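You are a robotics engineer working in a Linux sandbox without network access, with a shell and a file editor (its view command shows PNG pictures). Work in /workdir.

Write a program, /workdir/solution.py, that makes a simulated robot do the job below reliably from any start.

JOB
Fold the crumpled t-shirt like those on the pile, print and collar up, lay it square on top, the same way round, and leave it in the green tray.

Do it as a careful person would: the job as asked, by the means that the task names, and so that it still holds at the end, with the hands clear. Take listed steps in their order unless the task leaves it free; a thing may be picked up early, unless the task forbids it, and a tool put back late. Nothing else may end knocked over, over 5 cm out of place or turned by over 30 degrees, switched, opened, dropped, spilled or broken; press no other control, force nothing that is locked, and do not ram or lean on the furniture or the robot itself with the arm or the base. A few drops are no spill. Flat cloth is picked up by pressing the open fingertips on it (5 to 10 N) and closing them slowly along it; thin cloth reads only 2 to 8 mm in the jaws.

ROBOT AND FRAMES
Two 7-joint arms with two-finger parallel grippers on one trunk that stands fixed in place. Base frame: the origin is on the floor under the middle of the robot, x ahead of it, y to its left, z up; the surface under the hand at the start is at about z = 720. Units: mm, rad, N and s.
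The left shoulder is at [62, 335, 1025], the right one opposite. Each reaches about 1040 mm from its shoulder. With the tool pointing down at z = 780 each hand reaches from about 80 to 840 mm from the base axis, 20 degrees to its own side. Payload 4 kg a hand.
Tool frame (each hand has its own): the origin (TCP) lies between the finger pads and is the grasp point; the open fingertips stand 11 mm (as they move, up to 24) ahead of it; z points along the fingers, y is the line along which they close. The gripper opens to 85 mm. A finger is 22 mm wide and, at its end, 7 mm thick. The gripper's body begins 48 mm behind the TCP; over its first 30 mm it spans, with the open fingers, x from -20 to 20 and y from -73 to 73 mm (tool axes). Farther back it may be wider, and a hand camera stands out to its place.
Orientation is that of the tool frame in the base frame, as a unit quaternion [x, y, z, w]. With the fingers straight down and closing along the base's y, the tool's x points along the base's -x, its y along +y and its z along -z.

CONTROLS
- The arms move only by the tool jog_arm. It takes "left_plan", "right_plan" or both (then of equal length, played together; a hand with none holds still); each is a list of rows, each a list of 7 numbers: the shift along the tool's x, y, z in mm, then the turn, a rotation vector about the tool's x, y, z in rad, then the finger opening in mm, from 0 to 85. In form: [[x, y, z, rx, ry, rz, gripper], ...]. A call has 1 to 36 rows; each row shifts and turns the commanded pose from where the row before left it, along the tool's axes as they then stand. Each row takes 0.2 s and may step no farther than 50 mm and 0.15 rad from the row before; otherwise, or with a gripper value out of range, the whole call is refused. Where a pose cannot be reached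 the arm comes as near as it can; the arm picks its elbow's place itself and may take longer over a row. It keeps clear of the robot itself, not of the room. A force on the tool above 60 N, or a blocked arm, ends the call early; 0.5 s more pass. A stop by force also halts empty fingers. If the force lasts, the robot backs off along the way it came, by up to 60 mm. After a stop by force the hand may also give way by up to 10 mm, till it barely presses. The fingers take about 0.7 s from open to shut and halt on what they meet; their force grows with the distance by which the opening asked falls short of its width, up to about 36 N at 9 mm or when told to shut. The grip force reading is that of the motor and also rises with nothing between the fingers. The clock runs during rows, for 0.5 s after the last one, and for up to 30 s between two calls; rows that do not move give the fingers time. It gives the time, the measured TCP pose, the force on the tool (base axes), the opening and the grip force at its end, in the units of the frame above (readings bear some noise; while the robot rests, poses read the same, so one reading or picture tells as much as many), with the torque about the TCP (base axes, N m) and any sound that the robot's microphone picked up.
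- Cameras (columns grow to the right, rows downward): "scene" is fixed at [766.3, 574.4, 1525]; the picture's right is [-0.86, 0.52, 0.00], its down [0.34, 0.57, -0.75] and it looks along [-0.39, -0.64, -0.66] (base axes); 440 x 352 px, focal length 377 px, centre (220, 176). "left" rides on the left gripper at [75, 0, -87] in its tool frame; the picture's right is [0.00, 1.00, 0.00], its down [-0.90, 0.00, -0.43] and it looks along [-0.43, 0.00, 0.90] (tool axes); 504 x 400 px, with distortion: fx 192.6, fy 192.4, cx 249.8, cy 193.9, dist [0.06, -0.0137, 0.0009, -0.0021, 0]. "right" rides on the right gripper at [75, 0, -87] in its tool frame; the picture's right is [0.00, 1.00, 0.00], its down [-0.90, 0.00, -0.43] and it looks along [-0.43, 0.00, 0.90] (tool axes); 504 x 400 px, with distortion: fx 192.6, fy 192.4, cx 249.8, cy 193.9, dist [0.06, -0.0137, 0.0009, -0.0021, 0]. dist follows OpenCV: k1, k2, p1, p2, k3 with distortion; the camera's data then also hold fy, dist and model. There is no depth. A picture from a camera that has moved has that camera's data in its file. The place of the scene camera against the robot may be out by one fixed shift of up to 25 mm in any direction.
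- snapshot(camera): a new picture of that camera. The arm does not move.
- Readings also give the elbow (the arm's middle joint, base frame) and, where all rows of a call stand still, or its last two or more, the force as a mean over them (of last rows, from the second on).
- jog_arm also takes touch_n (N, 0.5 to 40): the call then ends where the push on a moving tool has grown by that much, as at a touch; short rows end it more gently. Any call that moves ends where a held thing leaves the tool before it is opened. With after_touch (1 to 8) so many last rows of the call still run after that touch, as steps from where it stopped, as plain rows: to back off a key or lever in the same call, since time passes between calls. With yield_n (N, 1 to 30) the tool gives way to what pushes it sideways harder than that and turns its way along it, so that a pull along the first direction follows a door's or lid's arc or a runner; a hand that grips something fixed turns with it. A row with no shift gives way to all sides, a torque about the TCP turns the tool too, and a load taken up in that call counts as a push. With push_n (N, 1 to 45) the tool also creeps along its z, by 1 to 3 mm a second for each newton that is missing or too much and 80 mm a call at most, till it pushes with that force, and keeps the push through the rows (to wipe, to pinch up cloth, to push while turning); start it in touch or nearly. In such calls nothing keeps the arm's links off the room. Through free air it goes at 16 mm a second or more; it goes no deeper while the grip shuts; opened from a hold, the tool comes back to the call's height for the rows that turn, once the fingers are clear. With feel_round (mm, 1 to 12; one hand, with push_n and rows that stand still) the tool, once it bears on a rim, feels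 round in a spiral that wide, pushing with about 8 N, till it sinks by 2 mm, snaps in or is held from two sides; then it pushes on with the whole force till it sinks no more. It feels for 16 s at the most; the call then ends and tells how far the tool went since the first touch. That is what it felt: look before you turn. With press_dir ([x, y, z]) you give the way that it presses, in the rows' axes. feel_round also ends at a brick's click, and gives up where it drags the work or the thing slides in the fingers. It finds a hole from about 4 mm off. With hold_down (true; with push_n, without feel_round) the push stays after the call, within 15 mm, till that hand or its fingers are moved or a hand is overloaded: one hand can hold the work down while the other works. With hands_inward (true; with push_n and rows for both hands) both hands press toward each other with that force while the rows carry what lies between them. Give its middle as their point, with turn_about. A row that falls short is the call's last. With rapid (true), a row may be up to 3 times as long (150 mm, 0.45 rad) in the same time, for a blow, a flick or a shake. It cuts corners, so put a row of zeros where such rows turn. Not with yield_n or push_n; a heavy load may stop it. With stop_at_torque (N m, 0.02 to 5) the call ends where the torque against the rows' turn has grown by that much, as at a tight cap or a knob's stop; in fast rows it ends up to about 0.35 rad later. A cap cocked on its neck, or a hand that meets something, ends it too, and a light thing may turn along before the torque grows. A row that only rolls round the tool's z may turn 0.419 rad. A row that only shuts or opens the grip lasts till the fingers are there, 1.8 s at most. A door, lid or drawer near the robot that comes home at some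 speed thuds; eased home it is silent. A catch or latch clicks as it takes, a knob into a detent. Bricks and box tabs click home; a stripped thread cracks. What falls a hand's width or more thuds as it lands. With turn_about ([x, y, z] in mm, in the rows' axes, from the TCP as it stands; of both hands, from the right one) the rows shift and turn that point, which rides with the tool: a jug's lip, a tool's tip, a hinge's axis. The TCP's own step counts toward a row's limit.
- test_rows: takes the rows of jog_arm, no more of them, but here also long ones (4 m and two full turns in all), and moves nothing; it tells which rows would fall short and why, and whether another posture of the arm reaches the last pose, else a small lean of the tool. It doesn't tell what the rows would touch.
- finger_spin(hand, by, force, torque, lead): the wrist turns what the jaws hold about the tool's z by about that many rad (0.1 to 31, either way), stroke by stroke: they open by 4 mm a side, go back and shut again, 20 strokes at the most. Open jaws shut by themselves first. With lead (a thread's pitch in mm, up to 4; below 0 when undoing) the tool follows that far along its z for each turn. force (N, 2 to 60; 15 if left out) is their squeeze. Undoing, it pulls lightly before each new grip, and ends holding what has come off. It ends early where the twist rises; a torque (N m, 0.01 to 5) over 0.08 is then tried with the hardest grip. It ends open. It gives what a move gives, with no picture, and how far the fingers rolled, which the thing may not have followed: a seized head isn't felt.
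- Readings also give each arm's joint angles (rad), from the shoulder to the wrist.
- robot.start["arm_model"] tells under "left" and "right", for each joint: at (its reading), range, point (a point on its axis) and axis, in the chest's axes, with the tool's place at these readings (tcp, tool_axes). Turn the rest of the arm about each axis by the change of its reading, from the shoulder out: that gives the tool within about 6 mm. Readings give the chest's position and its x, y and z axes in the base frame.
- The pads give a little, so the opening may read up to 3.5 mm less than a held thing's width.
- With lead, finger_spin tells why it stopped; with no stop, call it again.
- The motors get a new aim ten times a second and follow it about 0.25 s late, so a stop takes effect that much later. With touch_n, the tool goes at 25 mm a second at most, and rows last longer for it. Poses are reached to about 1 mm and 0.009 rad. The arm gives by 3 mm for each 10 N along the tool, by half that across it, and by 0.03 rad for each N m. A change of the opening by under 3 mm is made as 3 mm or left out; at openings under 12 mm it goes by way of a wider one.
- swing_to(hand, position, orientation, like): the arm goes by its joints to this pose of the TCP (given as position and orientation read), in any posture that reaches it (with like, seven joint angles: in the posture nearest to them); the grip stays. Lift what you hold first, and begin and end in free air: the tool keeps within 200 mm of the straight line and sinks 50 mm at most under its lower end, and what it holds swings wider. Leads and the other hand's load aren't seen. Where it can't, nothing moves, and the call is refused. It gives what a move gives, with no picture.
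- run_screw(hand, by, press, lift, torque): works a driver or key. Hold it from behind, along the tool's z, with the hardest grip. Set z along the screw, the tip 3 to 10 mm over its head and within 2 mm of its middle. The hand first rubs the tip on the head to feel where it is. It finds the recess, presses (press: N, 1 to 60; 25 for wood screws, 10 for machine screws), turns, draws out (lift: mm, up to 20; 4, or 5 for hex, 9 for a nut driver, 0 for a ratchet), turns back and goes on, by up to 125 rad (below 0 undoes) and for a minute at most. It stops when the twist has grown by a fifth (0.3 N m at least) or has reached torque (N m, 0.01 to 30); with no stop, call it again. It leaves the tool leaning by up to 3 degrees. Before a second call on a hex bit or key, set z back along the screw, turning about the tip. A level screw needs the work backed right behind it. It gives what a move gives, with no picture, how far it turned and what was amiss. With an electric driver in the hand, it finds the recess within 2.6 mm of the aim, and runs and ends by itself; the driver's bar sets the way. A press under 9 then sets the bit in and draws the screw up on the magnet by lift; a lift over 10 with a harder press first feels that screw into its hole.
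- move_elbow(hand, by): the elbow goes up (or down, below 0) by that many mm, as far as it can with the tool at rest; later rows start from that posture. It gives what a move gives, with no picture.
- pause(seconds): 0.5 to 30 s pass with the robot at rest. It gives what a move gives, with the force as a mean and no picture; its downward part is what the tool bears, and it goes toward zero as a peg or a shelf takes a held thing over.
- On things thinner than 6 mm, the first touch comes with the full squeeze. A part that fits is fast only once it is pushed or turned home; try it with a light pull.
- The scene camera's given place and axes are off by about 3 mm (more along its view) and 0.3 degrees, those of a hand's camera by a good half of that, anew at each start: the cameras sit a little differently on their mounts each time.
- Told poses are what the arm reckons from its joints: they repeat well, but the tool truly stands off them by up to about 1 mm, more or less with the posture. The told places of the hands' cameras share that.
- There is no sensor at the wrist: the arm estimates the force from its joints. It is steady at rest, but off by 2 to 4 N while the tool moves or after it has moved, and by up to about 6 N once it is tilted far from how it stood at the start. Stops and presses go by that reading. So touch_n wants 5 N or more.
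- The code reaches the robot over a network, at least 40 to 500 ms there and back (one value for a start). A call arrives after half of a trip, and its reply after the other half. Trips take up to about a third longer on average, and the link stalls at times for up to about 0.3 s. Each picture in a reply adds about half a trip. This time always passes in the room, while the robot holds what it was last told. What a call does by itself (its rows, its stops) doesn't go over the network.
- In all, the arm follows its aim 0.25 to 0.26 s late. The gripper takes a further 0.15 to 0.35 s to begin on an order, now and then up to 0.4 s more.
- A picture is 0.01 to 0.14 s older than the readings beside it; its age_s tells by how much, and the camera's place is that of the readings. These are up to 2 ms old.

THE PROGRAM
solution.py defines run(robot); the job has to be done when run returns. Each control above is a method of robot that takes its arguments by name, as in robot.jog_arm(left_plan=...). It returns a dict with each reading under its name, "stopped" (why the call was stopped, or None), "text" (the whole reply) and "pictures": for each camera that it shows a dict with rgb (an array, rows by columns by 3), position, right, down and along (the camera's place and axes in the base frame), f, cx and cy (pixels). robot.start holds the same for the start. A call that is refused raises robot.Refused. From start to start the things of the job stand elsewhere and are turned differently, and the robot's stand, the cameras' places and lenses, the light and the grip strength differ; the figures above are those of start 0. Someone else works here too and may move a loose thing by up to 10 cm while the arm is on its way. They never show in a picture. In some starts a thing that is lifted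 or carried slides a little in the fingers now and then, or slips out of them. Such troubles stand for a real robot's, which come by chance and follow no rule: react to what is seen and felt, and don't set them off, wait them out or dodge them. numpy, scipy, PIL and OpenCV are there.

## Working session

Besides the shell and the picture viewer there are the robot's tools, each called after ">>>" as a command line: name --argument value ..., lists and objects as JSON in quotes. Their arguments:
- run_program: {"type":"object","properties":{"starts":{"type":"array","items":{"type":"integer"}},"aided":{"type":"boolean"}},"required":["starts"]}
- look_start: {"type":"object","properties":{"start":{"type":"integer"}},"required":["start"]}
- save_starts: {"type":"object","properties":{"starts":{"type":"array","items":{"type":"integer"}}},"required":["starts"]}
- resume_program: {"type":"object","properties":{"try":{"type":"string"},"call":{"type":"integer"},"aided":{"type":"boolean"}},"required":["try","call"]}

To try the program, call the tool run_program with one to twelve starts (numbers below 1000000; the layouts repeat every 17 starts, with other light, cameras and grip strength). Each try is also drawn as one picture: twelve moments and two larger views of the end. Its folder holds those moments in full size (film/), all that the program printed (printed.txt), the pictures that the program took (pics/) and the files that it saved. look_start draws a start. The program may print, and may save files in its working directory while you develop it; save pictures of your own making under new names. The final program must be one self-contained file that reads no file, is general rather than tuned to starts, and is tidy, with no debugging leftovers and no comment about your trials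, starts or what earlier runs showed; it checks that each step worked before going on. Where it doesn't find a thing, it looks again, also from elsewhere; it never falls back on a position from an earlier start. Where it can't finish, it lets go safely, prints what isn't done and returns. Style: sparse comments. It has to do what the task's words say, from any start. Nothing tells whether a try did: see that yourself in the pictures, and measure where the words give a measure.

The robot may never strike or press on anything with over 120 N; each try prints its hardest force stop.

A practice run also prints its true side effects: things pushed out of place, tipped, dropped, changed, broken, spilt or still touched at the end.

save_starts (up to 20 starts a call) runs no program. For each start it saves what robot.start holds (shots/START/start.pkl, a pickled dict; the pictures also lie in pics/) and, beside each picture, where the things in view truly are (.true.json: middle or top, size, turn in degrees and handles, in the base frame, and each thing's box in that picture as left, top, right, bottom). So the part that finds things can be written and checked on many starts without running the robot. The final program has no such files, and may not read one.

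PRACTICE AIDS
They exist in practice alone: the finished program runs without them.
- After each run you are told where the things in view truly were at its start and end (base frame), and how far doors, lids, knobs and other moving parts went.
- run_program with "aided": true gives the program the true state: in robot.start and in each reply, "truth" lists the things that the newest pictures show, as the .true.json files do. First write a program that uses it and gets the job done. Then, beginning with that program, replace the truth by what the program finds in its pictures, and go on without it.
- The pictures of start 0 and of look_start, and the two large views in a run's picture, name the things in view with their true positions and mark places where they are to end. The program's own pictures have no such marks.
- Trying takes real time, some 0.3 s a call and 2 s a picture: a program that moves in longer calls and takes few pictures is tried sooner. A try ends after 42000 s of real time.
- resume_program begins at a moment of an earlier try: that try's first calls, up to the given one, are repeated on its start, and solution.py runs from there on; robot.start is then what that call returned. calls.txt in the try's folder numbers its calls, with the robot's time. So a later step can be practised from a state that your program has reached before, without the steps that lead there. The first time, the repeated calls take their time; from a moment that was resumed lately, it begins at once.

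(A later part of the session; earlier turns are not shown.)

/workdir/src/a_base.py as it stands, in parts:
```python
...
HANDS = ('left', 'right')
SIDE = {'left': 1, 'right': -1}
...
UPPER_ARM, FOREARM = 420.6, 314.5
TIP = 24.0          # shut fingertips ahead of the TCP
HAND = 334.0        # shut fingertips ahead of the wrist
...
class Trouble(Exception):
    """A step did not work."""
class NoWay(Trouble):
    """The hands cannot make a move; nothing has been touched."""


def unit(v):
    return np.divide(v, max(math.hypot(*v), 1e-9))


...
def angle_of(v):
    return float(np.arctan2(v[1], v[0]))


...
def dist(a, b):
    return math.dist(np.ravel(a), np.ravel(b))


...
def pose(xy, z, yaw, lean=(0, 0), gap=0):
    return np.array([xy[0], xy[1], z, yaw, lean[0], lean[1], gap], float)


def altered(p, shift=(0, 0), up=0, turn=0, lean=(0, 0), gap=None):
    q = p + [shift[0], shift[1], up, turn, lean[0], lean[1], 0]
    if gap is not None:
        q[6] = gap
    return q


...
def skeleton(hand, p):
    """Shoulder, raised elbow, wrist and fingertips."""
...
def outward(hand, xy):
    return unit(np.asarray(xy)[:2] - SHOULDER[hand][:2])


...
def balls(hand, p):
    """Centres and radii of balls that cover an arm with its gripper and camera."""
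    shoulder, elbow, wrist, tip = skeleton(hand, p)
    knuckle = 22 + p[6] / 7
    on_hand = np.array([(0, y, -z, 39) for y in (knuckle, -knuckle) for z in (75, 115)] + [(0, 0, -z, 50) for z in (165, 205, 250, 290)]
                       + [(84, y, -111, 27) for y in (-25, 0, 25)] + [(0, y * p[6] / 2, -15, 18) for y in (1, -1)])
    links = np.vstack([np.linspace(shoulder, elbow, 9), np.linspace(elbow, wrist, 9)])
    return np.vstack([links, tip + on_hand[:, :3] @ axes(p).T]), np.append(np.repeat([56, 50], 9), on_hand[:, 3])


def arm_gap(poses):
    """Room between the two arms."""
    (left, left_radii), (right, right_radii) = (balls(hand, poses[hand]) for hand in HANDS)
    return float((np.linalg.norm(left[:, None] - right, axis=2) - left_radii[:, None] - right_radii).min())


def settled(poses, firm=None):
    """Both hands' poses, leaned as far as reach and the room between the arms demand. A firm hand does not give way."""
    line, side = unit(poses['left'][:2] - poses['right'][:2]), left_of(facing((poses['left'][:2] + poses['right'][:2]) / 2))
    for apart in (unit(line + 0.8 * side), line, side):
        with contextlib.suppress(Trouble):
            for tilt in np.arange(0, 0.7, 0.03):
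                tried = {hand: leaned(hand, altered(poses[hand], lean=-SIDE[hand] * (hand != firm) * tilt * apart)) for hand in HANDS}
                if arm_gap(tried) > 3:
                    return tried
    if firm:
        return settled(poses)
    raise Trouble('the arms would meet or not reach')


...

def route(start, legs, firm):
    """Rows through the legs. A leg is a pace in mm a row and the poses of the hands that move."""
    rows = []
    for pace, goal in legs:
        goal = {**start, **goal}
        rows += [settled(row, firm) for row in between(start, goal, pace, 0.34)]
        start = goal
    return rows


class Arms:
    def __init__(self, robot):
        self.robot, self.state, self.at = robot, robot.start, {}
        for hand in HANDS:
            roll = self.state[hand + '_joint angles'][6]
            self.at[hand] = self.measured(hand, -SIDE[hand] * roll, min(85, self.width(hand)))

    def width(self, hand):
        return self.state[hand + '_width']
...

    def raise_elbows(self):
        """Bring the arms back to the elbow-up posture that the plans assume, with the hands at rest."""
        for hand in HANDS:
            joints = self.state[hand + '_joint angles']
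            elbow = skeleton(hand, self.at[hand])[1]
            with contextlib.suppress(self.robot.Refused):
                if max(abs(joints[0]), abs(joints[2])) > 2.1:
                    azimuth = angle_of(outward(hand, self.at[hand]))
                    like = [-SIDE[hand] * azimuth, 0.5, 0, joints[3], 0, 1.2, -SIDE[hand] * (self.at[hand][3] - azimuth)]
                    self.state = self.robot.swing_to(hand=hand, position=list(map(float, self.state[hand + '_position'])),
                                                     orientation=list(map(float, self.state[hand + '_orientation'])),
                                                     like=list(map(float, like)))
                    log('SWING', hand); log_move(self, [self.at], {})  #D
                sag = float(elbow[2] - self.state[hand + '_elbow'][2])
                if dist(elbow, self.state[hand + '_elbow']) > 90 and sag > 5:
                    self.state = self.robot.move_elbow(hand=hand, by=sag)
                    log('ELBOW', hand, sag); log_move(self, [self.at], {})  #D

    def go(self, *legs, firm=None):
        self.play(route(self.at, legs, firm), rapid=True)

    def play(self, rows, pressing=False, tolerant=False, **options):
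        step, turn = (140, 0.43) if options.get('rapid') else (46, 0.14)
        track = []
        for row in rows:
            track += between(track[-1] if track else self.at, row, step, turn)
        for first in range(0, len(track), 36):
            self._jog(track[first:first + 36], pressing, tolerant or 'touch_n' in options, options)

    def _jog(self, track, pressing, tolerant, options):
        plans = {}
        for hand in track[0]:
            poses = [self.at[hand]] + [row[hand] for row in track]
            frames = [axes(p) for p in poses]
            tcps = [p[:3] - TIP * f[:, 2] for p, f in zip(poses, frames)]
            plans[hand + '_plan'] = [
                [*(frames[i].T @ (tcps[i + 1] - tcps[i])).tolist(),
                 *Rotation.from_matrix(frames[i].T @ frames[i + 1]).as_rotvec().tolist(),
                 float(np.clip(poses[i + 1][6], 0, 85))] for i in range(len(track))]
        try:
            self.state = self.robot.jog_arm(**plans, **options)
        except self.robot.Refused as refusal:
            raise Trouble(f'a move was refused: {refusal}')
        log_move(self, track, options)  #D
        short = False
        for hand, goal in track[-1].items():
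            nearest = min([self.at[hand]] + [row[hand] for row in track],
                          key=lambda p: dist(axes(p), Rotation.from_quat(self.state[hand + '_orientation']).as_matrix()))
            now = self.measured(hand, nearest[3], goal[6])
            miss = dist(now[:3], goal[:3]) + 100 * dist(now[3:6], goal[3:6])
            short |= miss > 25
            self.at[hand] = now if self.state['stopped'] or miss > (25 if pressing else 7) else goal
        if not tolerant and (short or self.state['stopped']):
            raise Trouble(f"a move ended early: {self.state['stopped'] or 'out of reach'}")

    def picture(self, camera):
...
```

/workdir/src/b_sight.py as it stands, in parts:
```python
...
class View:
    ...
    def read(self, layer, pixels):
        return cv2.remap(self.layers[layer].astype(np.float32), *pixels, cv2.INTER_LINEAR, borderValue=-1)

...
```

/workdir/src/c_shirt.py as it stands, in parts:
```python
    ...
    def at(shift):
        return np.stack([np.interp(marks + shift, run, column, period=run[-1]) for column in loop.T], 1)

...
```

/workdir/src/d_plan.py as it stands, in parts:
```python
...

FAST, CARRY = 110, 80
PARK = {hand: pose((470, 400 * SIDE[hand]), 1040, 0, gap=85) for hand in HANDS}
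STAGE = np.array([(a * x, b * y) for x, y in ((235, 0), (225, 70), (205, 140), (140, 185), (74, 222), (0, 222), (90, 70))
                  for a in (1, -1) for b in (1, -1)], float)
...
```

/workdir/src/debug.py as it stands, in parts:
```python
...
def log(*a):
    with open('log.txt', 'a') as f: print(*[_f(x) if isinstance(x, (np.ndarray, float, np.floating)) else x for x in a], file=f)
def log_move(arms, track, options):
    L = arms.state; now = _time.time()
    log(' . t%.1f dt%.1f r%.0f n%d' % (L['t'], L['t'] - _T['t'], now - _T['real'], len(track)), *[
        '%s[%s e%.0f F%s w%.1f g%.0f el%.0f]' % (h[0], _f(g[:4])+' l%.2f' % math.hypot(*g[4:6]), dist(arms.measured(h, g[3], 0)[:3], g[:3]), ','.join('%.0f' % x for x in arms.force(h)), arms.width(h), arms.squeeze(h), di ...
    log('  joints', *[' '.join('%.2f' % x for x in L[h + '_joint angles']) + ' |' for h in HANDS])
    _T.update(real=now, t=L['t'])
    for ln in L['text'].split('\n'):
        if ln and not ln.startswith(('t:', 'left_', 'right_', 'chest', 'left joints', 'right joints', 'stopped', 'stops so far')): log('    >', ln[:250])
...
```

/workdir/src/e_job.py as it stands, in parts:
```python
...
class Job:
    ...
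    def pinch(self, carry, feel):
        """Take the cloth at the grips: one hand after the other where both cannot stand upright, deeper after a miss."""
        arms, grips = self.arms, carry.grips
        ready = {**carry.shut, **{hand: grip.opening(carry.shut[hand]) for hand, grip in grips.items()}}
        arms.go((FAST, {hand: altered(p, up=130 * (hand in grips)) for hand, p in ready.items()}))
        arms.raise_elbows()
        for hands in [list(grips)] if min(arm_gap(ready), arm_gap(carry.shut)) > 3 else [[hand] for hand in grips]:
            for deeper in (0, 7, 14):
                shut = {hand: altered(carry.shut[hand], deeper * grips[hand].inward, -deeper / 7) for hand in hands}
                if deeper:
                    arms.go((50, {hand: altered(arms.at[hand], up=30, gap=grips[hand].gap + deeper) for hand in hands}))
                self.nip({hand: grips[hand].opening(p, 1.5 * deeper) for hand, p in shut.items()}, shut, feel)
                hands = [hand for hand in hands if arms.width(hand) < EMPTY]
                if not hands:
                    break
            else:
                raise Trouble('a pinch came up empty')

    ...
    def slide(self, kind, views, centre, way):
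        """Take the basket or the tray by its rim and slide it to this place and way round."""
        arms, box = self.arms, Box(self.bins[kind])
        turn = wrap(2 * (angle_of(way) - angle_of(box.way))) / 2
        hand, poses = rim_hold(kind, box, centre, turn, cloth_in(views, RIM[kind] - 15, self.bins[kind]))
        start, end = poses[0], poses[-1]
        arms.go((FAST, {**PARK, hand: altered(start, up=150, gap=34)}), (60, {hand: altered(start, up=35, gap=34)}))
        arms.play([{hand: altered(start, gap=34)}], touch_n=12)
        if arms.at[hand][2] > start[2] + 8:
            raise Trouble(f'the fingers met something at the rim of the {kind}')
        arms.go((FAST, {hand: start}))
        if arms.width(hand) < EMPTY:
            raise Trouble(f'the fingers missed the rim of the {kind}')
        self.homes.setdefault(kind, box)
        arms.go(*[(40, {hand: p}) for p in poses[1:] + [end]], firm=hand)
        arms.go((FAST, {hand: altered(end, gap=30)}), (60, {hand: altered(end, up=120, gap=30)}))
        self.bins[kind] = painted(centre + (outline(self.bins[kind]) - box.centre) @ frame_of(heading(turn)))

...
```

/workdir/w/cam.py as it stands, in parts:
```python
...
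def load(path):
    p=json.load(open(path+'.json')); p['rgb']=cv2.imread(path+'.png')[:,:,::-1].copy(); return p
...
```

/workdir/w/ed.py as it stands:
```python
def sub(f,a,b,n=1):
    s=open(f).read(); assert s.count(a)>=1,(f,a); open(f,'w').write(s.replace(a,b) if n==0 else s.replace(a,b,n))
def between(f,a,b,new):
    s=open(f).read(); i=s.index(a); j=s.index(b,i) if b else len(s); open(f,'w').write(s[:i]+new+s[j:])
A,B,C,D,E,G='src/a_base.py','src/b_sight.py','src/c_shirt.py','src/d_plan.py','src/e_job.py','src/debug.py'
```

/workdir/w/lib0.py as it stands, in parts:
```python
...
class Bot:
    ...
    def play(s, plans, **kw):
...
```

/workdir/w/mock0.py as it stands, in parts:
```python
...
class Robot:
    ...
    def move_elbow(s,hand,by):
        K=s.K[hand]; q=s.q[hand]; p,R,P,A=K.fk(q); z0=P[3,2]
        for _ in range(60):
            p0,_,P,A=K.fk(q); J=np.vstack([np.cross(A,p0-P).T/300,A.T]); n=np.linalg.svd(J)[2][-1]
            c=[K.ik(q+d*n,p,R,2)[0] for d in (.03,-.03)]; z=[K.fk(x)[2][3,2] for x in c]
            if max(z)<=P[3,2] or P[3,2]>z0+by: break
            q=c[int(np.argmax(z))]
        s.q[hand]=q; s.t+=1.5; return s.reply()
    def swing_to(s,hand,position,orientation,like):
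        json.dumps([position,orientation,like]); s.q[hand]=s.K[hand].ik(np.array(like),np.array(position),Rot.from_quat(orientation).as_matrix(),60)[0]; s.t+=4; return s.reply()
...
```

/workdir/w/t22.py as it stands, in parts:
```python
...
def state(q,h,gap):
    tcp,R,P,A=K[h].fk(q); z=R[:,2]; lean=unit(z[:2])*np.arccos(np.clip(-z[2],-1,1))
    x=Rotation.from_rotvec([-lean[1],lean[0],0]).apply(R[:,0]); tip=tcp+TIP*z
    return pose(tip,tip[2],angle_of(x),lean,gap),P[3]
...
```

```bash
cd /workdir && grep -n -B16 -A6 "at its end" runs/011_start97/log.txt | cut -c1-200 | head -64; grep -c SWING runs/011_*/log.txt; grep -n -B8 -A3 "meet the other" runs/011_start92/log.txt | cut -c1-200; python3 -c "
import pickle;st=pickle.load(open('shots/0/start.pkl','rb'));print(st['arm_model']['right']['range'])"
```

```text
309- . t274.6 dt1.8 r6 n1 l[470 400 1040 0.00 l0.00 e4 F-2,-0,-2 w85.1 g0 el55] r[633 -564 940 -0.46 l0.20 e1 F2,-1,-2 w84.7 g0 el110] 
310-  joints -0.58 0.32 -0.58 1.47 0.18 1.41 -0.01 | 2.32 -0.76 2.33 1.24 0.62 1.18 -0.45 |
311-HEAP 776 796
312-MOVE pile
313-carry ['right'] 0.40 470 400 1040 0.00 0.00 0.00 85 652 -580 762 -0.45 0.00 0.00 0.00
314- . t277.3 dt2.7 r9 n1 l[470 400 1040 0.00 l0.00 e4 F-1,-0,-1 w85.1 g0 el55] r[644 -596 892 -0.45 l0.00 e1 F0,0,-2 w36.3 g0 el94] 
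315-  joints -0.58 0.32 -0.58 1.47 0.18 1.41 -0.01 | 2.41 -1.00 2.35 0.87 0.64 1.47 -0.29 |
316- . t278.6 dt1.3 r5 n2 l[470 400 1040 0.00 l0.00 e4 F-1,-0,-1 w85.1 g0 el55] r[644 -596 832 -0.45 l0.00 e1 F1,1,-3 w36.3 g0 el101] 
317-  joints -0.58 0.32 -0.58 1.47 0.18 1.41 -0.01 | 2.40 -1.05 2.39 0.96 0.65 1.33 -0.32 |
318- . t282.1 dt3.5 r74 n2 r[644 -596 759 -0.45 l0.00 e12 F2,-1,2 w36.3 g0 el107] stopped in row 2 (right hand): the force on the tool changed by as much as was asked; the 
319-  joints -0.58 0.32 -0.58 1.47 0.18 1.41 -0.01 | 2.39 -1.13 2.40 1.02 0.70 1.22 -0.36 |
320- . t283.5 dt1.4 r68 n4 r[652 -580 771 -0.45 l0.00 e2 F-1,-0,2 w5.5 g22 el106] 
321-  joints -0.58 0.32 -0.58 1.47 0.18 1.41 -0.01 | 2.43 -1.13 2.40 1.02 0.71 1.23 -0.39 |
322-pinched 5.50 22
323- . t288.0 dt4.5 r175 n36 l[470 400 1040 0.00 l0.00 e4 F-0,-0,0 w85.1 g0 el55] r[472 -97 827 0.00 l0.00 e404 F0,0,-2 w4.4 g42 el137] 
324-  joints -0.58 0.32 -0.58 1.47 0.18 1.41 -0.01 | 3.06 -0.70 1.63 0.62 1.01 2.05 -0.92 |
325:    > right hand out of reach, approached as far as the arm can: row 13 (row 13: joint 1, 6 at its end (1 is at the shoulder); short by 7.0 mm and 0.0 rad)
326-TROUBLE a move ended early: out of reach
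327- . t289.0 dt1.0 r39 n11 l[470 400 1040 0.00 l0.00 e4 F0,-1,-0 w85.1 g0 el55] r[472 0.00 780 -0.23 l0.00 e465 F0,-2,-1 w4.4 g42 el194] 
328-  joints -0.58 0.32 -0.58 1.47 0.18 1.41 -0.01 | 3.07 -0.70 1.58 0.65 1.03 2.06 -0.97 |
329:    > right hand out of reach, approached as far as the arm can: row 1 (row 1: joint 1, 6 at its end (1 is at the shoulder); short by 44.0 mm and 0.0 rad)
330- . t290.2 dt1.2 r38 n1 l[470 400 1040 0.00 l0.00 e4 F0,-1,-0 w85.1 g0 el55] r[555 -139 1215 -0.23 l0.18 e0 F1,-2,-1 w30.4 g0 el126] 
331-  joints -0.58 0.32 -0.58 1.47 0.18 1.41 -0.01 | 3.06 -0.70 1.57 0.66 1.03 2.05 -0.97 |
332- . t291.1 dt0.9 r15 n1 l[470 400 1040 0.00 l0.00 e4 F0,-1,-0 w85.1 g0 el55] r[555 -139 1215 -0.23 l0.18 e0 F1,-2,-1 w30.4 g0 el126] 
333-  joints -0.58 0.32 -0.58 1.47 0.18 1.41 -0.01 | 3.06 -0.70 1.57 0.66 1.03 2.05 -0.97 |
334-SWING right
335- . t298.7 dt7.6 r25 n1 l[470 400 1040 0.00 l0.00 e4 F-2,0,-1 w85.1 g0 el55] r[555 -139 1215 -0.23 l0.18 e1 F1,-1,-2 w30.4 g0 el6] 
--
657- . t579.2 dt1.2 r4 n1 l[470 400 1040 0.00 l0.00 e3 F-1,-0,-2 w85.1 g0 el51] r[632 -566 940 -0.47 l0.20 e3 F1,-1,-1 w85.1 g0 el107] 
658-  joints -0.56 0.31 -0.55 1.47 0.17 1.41 0.01 | 2.32 -0.75 2.34 1.25 0.62 1.17 -0.45 |
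659-HEAP 786 797
660-MOVE pile
661-carry ['right'] 0.56 470 400 1040 0.00 0.00 0.00 85 607 -599 764 0.83 0.00 0.00 0.00
662- . t582.5 dt3.3 r9 n4 l[470 400 1040 0.00 l0.00 e3 F-2,1,-2 w85.1 g0 el51] r[621 -612 894 0.83 l0.00 e2 F2,1,-1 w36.1 g0 el199] 
663-  joints -0.56 0.31 -0.55 1.47 0.17 1.41 0.01 | 2.23 -1.20 1.67 0.96 1.22 1.70 0.78 |
664- . t583.7 dt1.2 r5 n2 l[470 400 1040 0.00 l0.00 e3 F-2,-0,-1 w85.1 g0 el51] r[621 -612 834 0.83 l0.00 e2 F2,-1,-2 w36.1 g0 el217] 
665-  joints -0.56 0.31 -0.55 1.47 0.17 1.41 0.01 | 2.20 -1.28 1.70 1.05 1.26 1.60 0.73 |
666- . t587.2 dt3.5 r77 n2 r[621 -612 761 0.83 l0.00 e14 F1,-1,2 w36.1 g0 el224] stopped in row 2 (right hand): the force on the tool changed by as much as was asked; the 
667-  joints -0.56 0.31 -0.55 1.47 0.17 1.41 0.01 | 2.19 -1.36 1.74 1.11 1.31 1.51 0.70 |
668- . t588.7 dt1.5 r78 n4 r[607 -599 775 0.83 l0.00 e2 F4,-2,4 w3.5 g20 el242] 
669-  joints -0.56 0.31 -0.55 1.47 0.17 1.41 0.01 | 2.17 -1.34 1.74 1.20 1.31 1.50 0.63 |
670-pinched 3.50 20
671- . t593.5 dt4.8 r173 n36 l[470 400 1040 0.00 l0.00 e3 F-3,-1,-2 w85.1 g0 el51] r[472 -97 827 0.00 l0.00 e398 F1,0,-1 w3.3 g42 el132] 
672-  joints -0.56 0.31 -0.55 1.47 0.17 1.41 0.01 | 3.06 -0.67 1.63 0.67 0.95 2.05 -0.37 |
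673:    > right hand out of reach, approached as far as the arm can: row 14 (row 14: joint 1, 6 at its end (1 is at the shoulder); short by 50.0 mm and 0.052 rad)
674-TROUBLE a move ended early: out of reach
675- . t595.2 dt1.7 r46 n10 l[470 400 1040 0.00 l0.00 e3 F-3,-0,-1 w85.1 g0 el51] r[472 0.00 780 0.39 l0.00 e457 F0,1,-1 w3.3 g42 el196] 
676-  joints -0.56 0.31 -0.55 1.47 0.17 1.41 0.01 | 3.06 -0.68 1.56 0.71 0.98 2.05 -0.43 |
677:    > right hand out of reach, approached as far as the arm can: row 1 (row 1: joint 1, 6 at its end (1 is at the shoulder); short by 62.0 mm and 0.0 rad)
678- . t596.6 dt1.4 r28 n1 l[470 400 1040 0.00 l0.00 e3 F-3,-0,-1 w85.1 g0 el51] r[530 -123 1217 0.40 l0.17 e0 F0,1,-1 w30.4 g0 el134] 
679-  joints -0.56 0.31 -0.55 1.47 0.17 1.41 0.01 | 3.06 -0.68 1.56 0.71 0.98 2.05 -0.43 |
680- . t597.4 dt0.8 r11 n1 l[470 400 1040 0.00 l0.00 e3 F-3,-1,-1 w85.1 g0 el51] r[530 -123 1217 0.40 l0.17 e0 F0,1,-1 w30.4 g0 el134] 
681-  joints -0.56 0.31 -0.55 1.47 0.17 1.41 0.01 | 3.06 -0.68 1.56 0.71 0.98 2.05 -0.43 |
682-SWING right
683- . t605.1 dt7.7 r22 n1 l[470 400 1040 0.00 l0.00 e3 F-1,-1,-2 w85.1 g0 el51] r[530 -123 1217 0.40 l0.17 e0 F-0,0,-2 w30.4 g0 el2] 
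runs/011_start100/log.txt:0
runs/011_start101/log.txt:0
runs/011_start86/log.txt:0
runs/011_start87/log.txt:0
runs/011_start88/log.txt:1
runs/011_start89/log.txt:1
runs/011_start90/log.txt:0
runs/011_start92/log.txt:0
runs/011_start94/log.txt:0
runs/011_start97/log.txt:2
runs/011_start98/log.txt:0
runs/011_start99/log.txt:0
639-  joints 0.37 0.86 -0.27 1.66 0.34 0.67 0.25 | 0.50 1.15 0.20 0.90 -0.20 1.11 -0.56 |
640-pinched 2.50 2.80 12 7.20
641- . t599.5 dt7.8 r211 n32 l[475 -83 732 -0.26 l0.06 e2 F-0,2,-0 w2.8 g7 el38] r[693 -45 732 0.56 l0.06 e3 F-1,1,-0 w2.5 g12 el4] 
642-  joints 0.69 0.94 -0.18 1.40 0.23 0.77 -0.70 | 0.41 1.26 0.05 0.58 -0.10 1.32 0.20 |
643-  truth centre=558 74 725 corners=662 292 727 383 249 722 364 -45 732 732 -23 727 top_z=749 own_corners=383 249 722 652 286 729 710 25 721 364 -45 732 lies_open=0.93 neck=592 -102 724
644-carried 2.50 2.80
645- . t603.5 dt4.0 r58 n5 l[482 -118 842 -0.26 l0.12 e15 F-1,1,-1 w39.7 g0 el93] r[699 -79 842 0.56 l0.10 e3 F-2,3,-1 w40.3 g0 el4] 
646-  joints 0.56 0.87 -0.53 1.28 0.52 1.00 -0.92 | 0.33 1.11 0.02 0.57 -0.12 1.47 0.26 |
647:    > left hand out of reach, approached as far as the arm can: row 5 (row 5: the arm would meet the other arm; short by 14.0 mm and 0.0 rad)
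648- . t606.0 dt2.5 r9 n5 l[448 255 1120 0.11 l0.20 e1 F-1,0,-1 w85.2 g0 el11] r[486 -83 1120 0.11 l0.20 e3 F-1,1,-0 w84.9 g0 el8] 
649-  joints -0.21 0.07 -0.50 1.51 0.11 1.40 -0.40 | 0.68 0.28 0.14 1.24 0.05 1.44 -0.43 |
650-  truth centre=559 74 724 corners=662 292 727 383 249 722 363 -48 729 733 -31 728 top_z=746 own_corners=383 249 722 652 286 729 710 25 721 363 -48 729 lies_open=0.95 neck=592 -101 722
[[-3.05433, 3.05433], [-2.19911, 2.19911], [-3.05433, 3.05433], [0.03491, 2.53073], [-3.05433, 3.05433], [-2.04204, 2.04204], [-3.05433, 3.05433]]
```

```bash
cd /workdir && for d in runs/011_*; do grep -E '^(taken|FOLDED|BUNDLE|TOP)' $d/log.txt | awk -v n=${d: -3} '/^taken/{t=$2" "$3" L "$5" "$6; next} /^FOLDED/{c++; if(c%2==0||1) print n, t, $0; next} /^BUNDLE/{ if(!b) print "      B",$5,$6,$7,$8; b=1-b; next} {print "      ",$0; b=0}'; done | cut -c1-150 | head -120
```

```text
100 23 16 L 86 86 FOLDED 104 107 106 104 102 105 106 109 104 | 142 142 144 143 142 154 172 155 136
100 23 16 L 86 86 FOLDED 100 102 104 106 105 104 102 104 103 | 145 144 142 140 140 191 217 204 147
100 4.00 16 L 81 80 FOLDED 101 101 103 106 108 107 105 106 106 | 81 82 82 82 82 82 83 85 78
      B 179 196 7.73 4.67
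100 4.00 16 L 84 84 FOLDED 98 97 97 97 97 97 98 98 99 | 145 144 142 140 139 164 160 149 120
100 4.00 16 L 79 78 FOLDED 98 97 98 98 97 98 99 98 99 | 86 86 86 87 90 87 87 89 85
      B 187 195 -14 0.20
100 23 16 L 84 84 FOLDED 87 89 92 95 97 98 97 95 96 | 144 143 142 141 140 190 216 213 158
100 4.00 16 L 82 79 FOLDED 87 88 92 95 97 97 97 95 95 | 85 87 87 86 87 86 85 86 85
      B 179 190 2.25 4.54
       TOP 788 780 792 0.32 -1.90 189 204 1.11 1.88 0.04
101 4.00 16 L 88 88 FOLDED 90 89 90 89 90 89 91 90 90 | 142 142 143 143 145 178 190 185 156
101 4.00 16 L 87 86 FOLDED 90 90 90 89 89 90 91 89 90 | 84 84 87 87 87 83 83 84 82
      B 181 180 5.44 3.22
101 4.00 16 L 88 88 FOLDED 91 91 94 98 100 98 102 101 101 | 141 141 140 138 137 185 210 215 162
101 4.00 16 L 86 82 FOLDED 91 91 94 97 100 98 102 101 102 | 89 89 88 87 85 83 82 86 81
      B 188 191 6.68 4.66
       TOP 788 772 798 -6.36 3.09 184 209 -6.78 2.58 -0.04
101 4.00 16 L 86 86 FOLDED 87 87 87 88 90 90 90 91 90 | 139 139 139 140 142 187 208 216 158
101 4.00 16 L 85 84 FOLDED 87 87 87 88 88 90 90 93 91 | 80 81 83 81 80 78 76 77 77
101 4.00 16 L 86 86 FOLDED 92 92 93 95 95 96 98 99 98 | 137 140 140 141 141 184 182 176 157
101 4.00 16 L 83 81 FOLDED 92 92 93 95 95 97 98 99 98 | 79 78 80 82 82 81 79 81 82
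      B 179 175 16 2.76
       TOP 792 778 796 -2.03 2.06 180 186 8.88 8.55 -0.00
t86 4.00 16 L 85 85 FOLDED 89 90 91 92 93 93 94 91 90 | 140 142 144 145 146 179 192 180 158
t86 4.00 16 L 83 82 FOLDED 89 90 91 92 92 93 92 93 90 | 88 86 87 87 86 85 85 90 91
      B 187 183 12 0.86
       TOP 790 776 794 -2.87 2.82 187 186 8.63 0.71 0.02
t87 4.00 16 L 87 87 FOLDED 95 101 103 103 104 106 104 103 96 | 138 139 139 139 138 174 183 179 157
t87 4.00 16 L 87 87 FOLDED 93 99 104 105 107 105 104 105 101 | 144 141 139 136 136 160 161 160 152
t87 4.00 16 L 83 80 FOLDED 93 100 104 105 106 105 105 105 100 | 85 86 85 84 84 78 78 82 83
      B 189 193 17 -11
       TOP 782 772 792 -2.22 4.44 191 219 4.65 -4.37 -0.09
t87 4.00 16 L 85 85 FOLDED 82 90 91 92 92 92 92 95 95 | 142 142 141 139 136 160 157 151 127
t87 4.00 16 L 85 82 FOLDED 82 90 91 92 92 91 92 95 95 | 92 91 91 91 90 87 88 88 88
      B 184 182 8.20 -10
       TOP 786 772 794 1.21 1.12 191 209 -4.63 -2.39 0.04
t88 4.00 16 L 87 87 FOLDED 86 87 88 91 91 90 89 88 85 | 140 143 142 145 144 184 208 216 164
t88 4.00 16 L 87 87 FOLDED 86 87 90 92 93 94 93 92 89 | 88 91 90 89 89 89 89 90 92
      B 186 186 12 -6.91
       TOP 790 780 800 -0.88 16 184 216 7.45 -1.98 0.05
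t88 4.00 16 L 87 87 FOLDED 88 90 93 94 93 93 92 91 92 | 143 146 145 143 142 164 180 187 166
t88 4.00 16 L 86 85 FOLDED 87 90 93 94 94 94 92 92 92 | 95 98 98 97 96 95 96 99 96
      B 188 194 4.92 -11
       TOP 794 778 802 -1.62 2.97 186 204 2.03 -5.81 -0.00
t89 4.00 16 L 86 86 FOLDED 90 89 90 89 87 88 87 87 87 | 139 139 140 141 141 168 177 173 160
t89 4.00 16 L 85 86 FOLDED 89 89 90 89 87 86 87 86 87 | 84 83 86 86 86 85 85 88 89
      B 180 174 3.03 -8.77
t89 4.00 16 L 87 87 FOLDED 93 94 94 94 93 93 88 92 93 | 141 135 137 138 139 171 176 176 161
t89 4.00 16 L 85 86 FOLDED 93 93 94 94 93 91 88 92 92 | 84 85 87 86 85 83 83 83 82
      B 176 176 18 -3.89
       TOP 794 772 804 -1.99 -3.48 177 184 4.27 -0.02 0.03
t90 4.00 16 L 86 86 FOLDED 92 90 90 90 91 91 90 89 85 | 140 140 140 141 141 179 196 182 153
t90 4.00 16 L 85 86 FOLDED 92 90 90 91 91 92 90 89 84 | 90 92 90 92 91 88 88 90 92
t90 4.00 16 L 86 86 FOLDED 88 86 90 90 88 88 88 88 90 | 144 142 141 141 142 173 168 161 143
t90 4.00 16 L 86 85 FOLDED 89 87 90 89 89 88 88 88 90 | 89 89 88 87 85 82 82 82 85
      B 176 181 15 -1.53
       TOP 788 780 794 5.03 1.56 186 198 16 3.51 -0.00
t90 4.00 16 L 87 87 FOLDED 94 96 95 91 90 89 86 87 86 | 148 142 137 133 129 157 165 159 140
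t90 4.00 16 L 83 87 FOLDED 94 95 95 91 89 89 87 88 86 | 91 90 91 90 92 92 93 95 94
      B 185 188 17 -1.32
       TOP 788 776 792 -0.49 4.43 182 202 11 -1.36 -0.03
t92 4.00 35 L 84 84 FOLDED 78 83 85 85 85 85 86 87 84 | 138 141 142 143 142 182 194 180 146
t92 4.00 16 L 85 83 FOLDED 78 83 85 85 85 85 86 86 85 | 87 86 90 90 88 87 85 82 87
      B 182 181 8.62 -6.50
       TOP 788 774 794 1.54 6.70 184 196 3.79 -3.78 0.01
t92 4.00 35 L 83 83 FOLDED 88 92 92 93 94 95 96 96 96 | 143 141 140 140 139 185 211 201 139
t92 4.00 16 L 80 78 FOLDED 88 91 93 93 94 95 96 98 96 | 81 83 83 82 82 81 83 82 83
      B 179 179 10 1.51
       TOP 788 780 792 2.41 3.97 187 201 6.26 -4.43 -0.02
t92 4.00 35 L 82 82 FOLDED 84 85 88 91 92 93 92 90 88 | 143 142 141 141 141 185 186 172 139
t92 4.00 16 L 82 79 FOLDED 84 86 88 91 92 93 92 90 87 | 78 77 78 77 77 76 76 76 80
      B 186 167 -14 -6.45
       TOP 792 778 796 -2.30 -3.97 192 184 -17 -3.18 -0.03
t94 4.00 35 L 85 85 FOLDED 95 99 101 104 103 103 104 105 105 | 144 145 146 146 147 189 201 211 129
t94 4.00 16 L 81 78 FOLDED 96 99 101 104 104 104 104 105 104 | 76 75 75 78 79 80 80 81 79
      B 187 189 9 14
       TOP 786 778 794 3.75 3.05 187 211 5.26 15 0.06
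t94 4.00 35 L 85 85 FOLDED 92 92 91 93 93 93 94 94 94 | 146 146 145 145 145 189 205 214 137
t94 4.00 16 L 82 81 FOLDED 92 93 93 93 93 94 96 100 96 | 76 78 79 81 81 81 82 82 82
      B 184 180 7.41 8.80
       TOP 792 774 800 0.91 2.99 187 192 -2.61 7.03 0.04
t97 4.00 16 L 88 88 FOLDED 89 88 88 91 90 90 89 90 89 | 139 142 143 143 144 169 200 194 148
t97 4.00 16 L 88 88 FOLDED 89 87 89 92 92 90 89 90 89 | 89 90 91 91 92 91 89 90 88
      B 188 186 0.02 -3.75
       TOP 794 774 796 -3.31 -2.75 181 188 -4.39 2.59 0.05
t97 4.00 16 L 84 84 FOLDED 84 84 85 86 87 87 86 86 85 | 138 139 139 140 141 190 214 222 162
t97 4.00 16 L 84 84 FOLDED 82 83 85 86 88 87 88 89 87 | 86 85 86 86 87 85 85 87 89
      B 190 178 15 -3.03
       TOP 786 782 798 -2.24 12 185 201 8.52 1.80 -0.02
t97 4.00 16 L 84 84 FOLDED 85 87 89 91 91 91 91 93 93 | 139 139 139 141 141 187 213 217 154
t97 4.00 16 L 83 80 FOLDED 84 87 89 91 90 90 91 93 91 | 85 87 91 89 89 87 87 88 89
      B 182 180 -10 -0.94
       TOP 788 776 796 -4.07 -4.95 187 191 -7.02 -0.38 0.02
t98 23 51 L 86 86 FOLDED 99 100 97 94 92 91 91 93 88 | 136 138 139 140 142 184 186 176 155
t98 4.00 16 L 81 84 FOLDED 100 100 97 94 92 91 91 91 89 | 88 88 87 88 86 84 82 84 83
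t98 23 51 L 86 86 FOLDED 79 86 91 93 94 94 94 95 85 | 137 139 141 141 142 152 164 171 159
t98 4.00 16 L 88 84 FOLDED 76 85 89 93 94 93 92 95 85 | 91 89 87 87 85 82 79 80 79
      B 178 178 31 0.43
       TOP 792 780 798 4.59 -6.66 188 188 26 -1.62 0.01
t99 4.00 16 L 87 87 FOLDED 91 92 92 92 91 89 88 87 87 | 141 143 144 144 146 151 179 170 132
t99 4.00 16 L 85 87 FOLDED 91 93 92 92 91 89 88 87 87 | 83 83 85 86 87 86 86 87 85
      B 183 180 8.66 -0.31
       TOP 790 770 794 0.43 1.00 182 187 0.28 2.33 0.02
```

```bash
cd /workdir && n=$(grep -n "no print" runs/011_start90/log.txt | head -1 | cut -d: -f1); sed -n "$((n-32)),$((n+3))p" runs/011_start90/log.txt | grep -v joints | cut -c1-230; echo; n=$(grep -n "slipped" runs/011_start101/log.txt | head -1 | cut -d: -f1); sed -n "$((n-20)),$((n+3))p" runs/011_start101/log.txt | grep -v joints | cut -c1-230; grep -h "^pinched" runs/011_*/log.txt | awk '{n=(NF-1)/2; for(i=2;i<=n+1;i++) print int($i)}' | sort -n | uniq -c
```

```text
  truth centre=518 -85 727 corners=481 130 734 399 -220 725 563 -264 727 641 100 723 top_z=753 own_corners=504 103 732 604 101 735 543 -174 736 475 -140 742 lies_open=0.58 neck=485 -256 722
FOLDED 92 90 90 91 91 92 90 89 84 | 90 92 90 92 91 88 88 90 92
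CHECK the shirt moved as a side was folded 0.31 15 0.31 12
CHECK the second side fold is crooked 10 22 1.15 14
carry ['right', 'left'] -0.38 430 -215 720 -2.99 0.00 0.00 0.00 551 -243 720 -0.19 0.00 0.00 0.00
 . t150.3 dt4.5 r13 n9 l[433 -237 850 -2.99 l0.06 e2 F0,1,1 w48.3 g0 el168] r[546 -267 850 -0.19 l0.06 e1 F-1,1,-0 w47.7 g0 el177] 
ELBOW left 99
 . t153.2 dt2.9 r7 n1 l[433 -237 850 -2.99 l0.06 e2 F0,0,-0 w48.3 g0 el46] r[546 -267 850 -0.19 l0.06 e1 F-1,1,-0 w47.7 g0 el177] 
ELBOW right 63
 . t155.5 dt2.3 r7 n1 l[433 -237 850 -2.99 l0.06 e2 F0,0,0 w48.3 g0 el46] r[546 -267 850 -0.19 l0.06 e1 F0,0,-1 w47.7 g0 el31] 
 . t157.2 dt1.7 r22 n5 l[433 -237 850 -2.99 l0.18 e2 F1,0,-0 w48.3 g0 el55] r[546 -267 720 -0.19 l0.00 e1 F-3,1,4 w48.0 g1 el25] 
 . t158.9 dt1.7 r60 n5 r[551 -243 720 -0.19 l0.00 e5 F-2,-2,8 w3.8 g18 el22] 
pinched 3.80 18
 . t161.3 dt2.4 r99 n5 l[433 -237 720 -2.99 l0.00 e2 F-0,-1,6 w48.3 g1 el46] r[551 -243 726 -0.19 l0.03 e1 F-1,-0,2 w3.5 g24 el29] 
 . t163.9 dt2.6 r85 n5 l[430 -215 720 -2.99 l0.00 e5 F-2,2,10 w4.8 g4 el52] 
pinched 4.80 3.90
 . t167.3 dt3.4 r119 n10 l[489 86 740 -2.99 l0.03 e2 F0,-1,0 w1.6 g24 el73] r[612 67 740 -0.19 l0.03 e0 F0,-0,0 w3.5 g24 el15] 
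  truth centre=539 18 735 corners=480 129 734 444 -39 746 617 -70 741 641 100 723 top_z=776 own_corners=504 103 730 606 99 733 536 10 729 489 -10 728 lies_open=0.28 neck=554 74 745
carried 3.50 1.60
 . t169.6 dt2.3 r79 n5 l[496 121 850 -2.99 l0.03 e3 F0,0,0 w40.0 g0 el73] r[619 101 850 -0.19 l0.06 e1 F-1,-2,-2 w39.7 g0 el12] 
 . t172.8 dt3.2 r26 n9 l[445 188 1120 0.02 l0.20 e2 F1,0,1 w85.1 g0 el197] r[453 -152 1120 0.02 l0.20 e0 F-1,0,-0 w85.1 g0 el6] 
  truth centre=538 16 735 corners=480 129 734 443 -46 751 616 -75 743 647 92 732 top_z=775 own_corners=505 103 731 603 98 732 536 10 730 489 -11 728 lies_open=0.29 neck=553 103 741
TROUBLE no print shows on the folded shirt
 . t174.0 dt1.2 r4 n1 l[445 188 1120 0.02 l0.20 e2 F0,0,1 w85.1 g0 el197] r[453 -152 1120 0.02 l0.20 e0 F-1,0,0 w85.1 g0 el6] 
 . t174.8 dt0.8 r2 n1 l[445 188 1120 0.02 l0.20 e2 F0,0,1 w85.1 g0 el198] r[453 -152 1120 0.02 l0.20 e0 F-1,0,0 w85.1 g0 el6] 

 . t553.9 dt1.6 r40 n5 l[568 -129 720 0.02 l0.00 e7 F-0,-4,7 w4.5 g9 el72] 
pinched 4.50 9
 . t555.5 dt1.6 r47 n5 l[568 -129 726 0.02 l0.00 e2 F-2,-2,2 w3.6 g24 el79] r[432 -157 720 2.82 l0.00 e1 F0,-2,4 w49.2 g1 el37] 
 . t557.2 dt1.7 r59 n5 r[439 -135 720 2.82 l0.00 e4 F-1,-4,10 w0.0 g1 el39] 
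pinched 0.00 1.20
 . t558.5 dt1.3 r45 n1 l[568 -129 726 0.02 l0.03 e3 F-1,-3,3 w3.6 g24 el79] r[439 -135 750 2.82 l0.03 e1 F1,-2,-2 w54.3 g0 el39] 
 . t559.8 dt1.3 r42 n3 l[568 -129 732 0.02 l0.03 e3 F-0,1,-1 w3.6 g24 el78] r[430 -154 719 2.82 l0.00 e1 F1,-1,3 w58.8 g0 el38] 
 . t561.6 dt1.8 r56 n6 r[439 -128 719 2.82 l0.00 e6 F0,-6,14 w2.1 g4 el37] 
pinched 2.10 3.50
 . t565.0 dt3.4 r73 n10 l[560 190 740 0.02 l0.03 e2 F-1,0,1 w3.6 g24 el131] r[431 189 740 2.82 l0.03 e2 F2,-1,-2 w0.3 g0 el35] 
  truth centre=501 119 734 corners=583 217 722 411 214 733 420 36 746 585 55 731 top_z=768 own_corners=459 212 738 536 206 734 542 103 729 506 76 727 lies_open=0.27 neck=499 180 754
carried 3.60 0.30
TROUBLE the shirt slipped from the fingers
 . t567.2 dt2.2 r49 n1 l[560 190 740 0.02 l0.03 e2 F0,-1,-0 w29.7 g0 el131] r[431 189 740 2.82 l0.03 e2 F2,-1,-2 w30.3 g0 el34] 
 . t569.2 dt2.0 r26 n3 l[560 190 900 0.02 l0.09 e2 F-1,0,-1 w29.7 g0 el130] r[431 189 900 2.82 l0.09 e4 F2,-1,1 w30.3 g0 el30] 
     16 0
      5 1
    289 2
    185 3
     52 4
     15 5
     13 6
     21 7
      9 8
```

```bash
cd /workdir && cat > w/p1.py <<'EOF'
exec(open('w/ed.py').read())
sub(A,'''    """The hands cannot make a move; nothing has been touched."""
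''','''    """The hands cannot make a move; nothing has been touched."""


class Halted(Trouble):
    """The robot ended a move short of its goal."""
''')
sub(A,"np.append(np.repeat([56, 50], 9), on_hand[:, 3])","np.concatenate([LINK_RADII, on_hand[:, 3]])")
sub(A,"TIP = 24.0 ","LINK_RADII = [56] * 9 + [70, 66, 62, 56, 52, 50, 50, 50, 50]\nTIP = 24.0 ")
sub(A,"def settled(poses, firm=None):","def settled(poses, firm=None, room=3):")
sub(A,"if arm_gap(tried) > 3:","if arm_gap(tried) > room:")
sub(A,"        return settled(poses)\n","        return settled(poses, None, room)\n")
between(A,"def route(","class Arms:",'''def route(start, legs, firm, room, haste):
    """The rows of each leg. A leg is a pace in mm a row and the poses of the hands that move."""
    for pace, goal in legs:
        goal = {**start, **goal}
        yield [settled(row, firm, room) for row in between(start, goal, haste * pace, haste * 0.34)]
        start = goal


''')
between(A,"    def raise_elbows(self):","    def play(self",'''    def raise_elbows(self):
        for hand in HANDS:
            elbow = skeleton(hand, self.at[hand])[1]
            sag = float(elbow[2] - self.state[hand + '_elbow'][2])
            if dist(elbow, self.state[hand + '_elbow']) > 75 and sag > 5:
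                with contextlib.suppress(self.robot.Refused):
                    self.state = self.robot.move_elbow(hand=hand, by=sag)
                    log('ELBOW', hand, sag); log_move(self, [self.at], {})  #D

    def right_shoulders(self):
        """Park the empty hands and swing an arm whose shoulder has turned over back to the usual posture."""
        over = [hand for hand in HANDS if np.abs(self.state[hand + '_joint angles'])[[0, 2]].max() > 2.1
                or self.state[hand + '_joint angles'][1] < -0.4]
        for hand in over:
            self.go((FAST, PARK))
            azimuth = angle_of(outward(hand, PARK[hand]))
            like = [-SIDE[hand] * azimuth, 0.3, 0, 1.5, 0, 1.3, SIDE[hand] * azimuth]
            with contextlib.suppress(self.robot.Refused):
                self.state = self.robot.swing_to(hand=hand, position=list(map(float, self.state[hand + '_position'])),
                                                 orientation=list(map(float, self.state[hand + '_orientation'])), like=like)
                log('SWING', hand); log_move(self, [self.at], {})  #D
        return bool(over)

    def approach(self, poses):
        """Bring the empty hands to these poses, in the elbow-up posture that the plans assume."""
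        self.go((FAST, poses))
        if self.right_shoulders():
            self.go((FAST, poses))
        self.raise_elbows()

    def go(self, *legs, firm=None):
        """Follow the legs; where the robot halts to keep its arms apart, go on in shorter steps and with more room."""
        for room, haste in ((3, 1), (15, 0.4), (35, 0.25)):
            rows = list(route(self.at, legs, firm, room, haste))
            try:
                return self.play(sum(rows, []), rapid=True)
            except Halted:
                log('HALTED')  #D
                misses = [min(sum(dist(row[hand][:3], self.at[hand][:3]) for hand in HANDS) for row in leg) for leg in rows]
                legs = legs[np.argmin(misses):]
                self.raise_elbows()
        raise Trouble('the arms do not get to their places')

''')
sub(A,'''        if not tolerant and (short or self.state['stopped']):
            raise Trouble(f"a move ended early: {self.state['stopped'] or 'out of reach'}")
''','''        if self.state['stopped'] and not tolerant:
            raise Trouble(f"a move was {self.state['stopped']}")
        if short and not tolerant:
            raise Halted('a pose is out of reach')
''')
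sub(D,'''FAST, CARRY = 110, 80
PARK = {hand: pose((470, 400 * SIDE[hand]), 1040, 0, gap=85) for hand in HANDS}
''','')
sub(A,"def altered(p,",'''FAST, CARRY = 110, 80       # mm a row
PARK = {hand: pose((470, 400 * SIDE[hand]), 1040, 0, gap=85) for hand in HANDS}


def altered(p,''')
sub(E,'''        arms.go((FAST, {hand: altered(p, up=130 * (hand in grips)) for hand, p in ready.items()}))
        arms.raise_elbows()
''','''        arms.approach({hand: altered(p, up=130 * (hand in grips)) for hand, p in ready.items()})
''')
sub(E,'''            arms.raise_elbows()

    # ---- making room''','''            arms.right_shoulders()

    # ---- making room''')
sub(E,'''        arms.go((FAST, {**PARK, hand: altered(start, up=150, gap=34)}), (60, {hand: altered(start, up=35, gap=34)}))
''','''        arms.approach({**PARK, hand: altered(start, up=150, gap=34)})
        arms.go((60, {hand: altered(start, up=35, gap=34)}))
''')
EOF
python3 w/p1.py && python3 - <<'EOF'
import glob,re,numpy as np
n=0;k=0
for f in glob.glob('/workdir/runs/01[01]*/log.txt'):
    L=open(f).read().split('\n')
    for i,l in enumerate(L):
        if l.startswith('carry') and L[i+1].startswith(' . t'):
            q=np.array([float(x) for x in L[i+2].replace('|','').split()[1:]]).reshape(2,7); n+=1
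            for a in q:
                if a[1]<-0.1 or max(abs(a[0]),abs(a[2]))>1.8: print(f[-20:],i,a)
print(n)
EOF
grep -h -A2 SWING runs/011_*/log.txt | cut -c1-170; grep -h -B1 -A1 "l\[470 400 1040" runs/011_start86/log.txt | grep joints | head -5
```

```text
/011_start88/log.txt 189 [-0.17  1.35 -1.85  1.99  1.28  1.73  1.24]
/011_start88/log.txt 420 [ 2.87 -0.95  1.58  2.14  1.03  1.24  0.89]
/011_start89/log.txt 142 [-0.28  1.33 -1.87  2.03  1.25  1.71  1.34]
/011_start89/log.txt 258 [ 2.08 -0.55  1.72  1.53  0.55  1.52 -0.36]
/011_start89/log.txt 291 [ 2.98 -0.99  2.01  1.39  0.9   1.31  0.23]
/011_start97/log.txt 312 [ 2.41 -1.    2.35  0.87  0.64  1.47 -0.29]
/011_start97/log.txt 660 [ 2.23 -1.2   1.67  0.96  1.22  1.7   0.78]
/011_start99/log.txt 145 [-0.14  1.4  -1.88  1.86  1.34  1.8   1.4 ]
423
SWING left
 . t457.7 dt7.5 r20 n1 l[325 115 850 -2.67 l0.00 e3 F1,1,-0 w42.0 g0 el54] r[568 121 850 -0.35 l0.00 e1 F0,-1,0 w42.0 g0 el34] 
  joints 0.34 0.37 -0.44 2.10 0.24 0.70 1.75 | 0.64 1.09 -0.31 0.63 0.28 1.44 -1.16 |
--
SWING right
 . t235.4 dt7.2 r18 n1 l[470 400 1040 0.00 l0.00 e2 F3,-3,1 w85.3 g0 el9] r[569 -112 850 1.23 l0.00 e2 F-1,0,0 w42.0 g0 el8] 
  joints -0.07 0.25 0.14 1.51 -0.04 1.38 0.21 | 0.44 0.72 0.07 1.37 -0.05 1.05 0.87 |
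--
SWING right
 . t298.7 dt7.6 r25 n1 l[470 400 1040 0.00 l0.00 e4 F-2,0,-1 w85.1 g0 el55] r[555 -139 1215 -0.23 l0.18 e1 F1,-1,-2 w30.4 g0 el6] 
  joints -0.58 0.32 -0.58 1.47 0.18 1.41 -0.01 | 0.37 0.46 0.01 0.64 -0.01 1.85 -0.59 |
--
SWING right
 . t605.1 dt7.7 r22 n1 l[470 400 1040 0.00 l0.00 e3 F-1,-1,-2 w85.1 g0 el51] r[530 -123 1217 0.40 l0.17 e0 F-0,0,-2 w30.4 g0 el2] 
  joints -0.56 0.31 -0.55 1.47 0.17 1.41 0.01 | 0.41 0.43 0.01 0.68 -0.01 1.86 -0.01 |
  joints -0.29 0.26 -0.16 1.50 0.04 1.38 0.13 | 0.28 0.68 0.17 1.17 -0.15 1.11 0.19 |
  joints -0.29 0.26 -0.16 1.50 0.04 1.38 0.13 | 0.46 0.68 0.17 1.18 -0.12 1.10 0.01 |
  joints -0.24 0.26 -0.09 1.50 0.02 1.38 0.15 | 0.26 0.76 0.22 1.02 -0.20 1.18 0.20 |
  joints -0.24 0.26 -0.09 1.50 0.02 1.39 0.15 | 0.44 0.75 0.23 1.03 -0.17 1.17 0.03 |
  joints -0.24 0.26 -0.09 1.50 0.02 1.38 0.15 | 0.19 1.02 0.31 0.97 -0.29 1.19 -0.11 |
```

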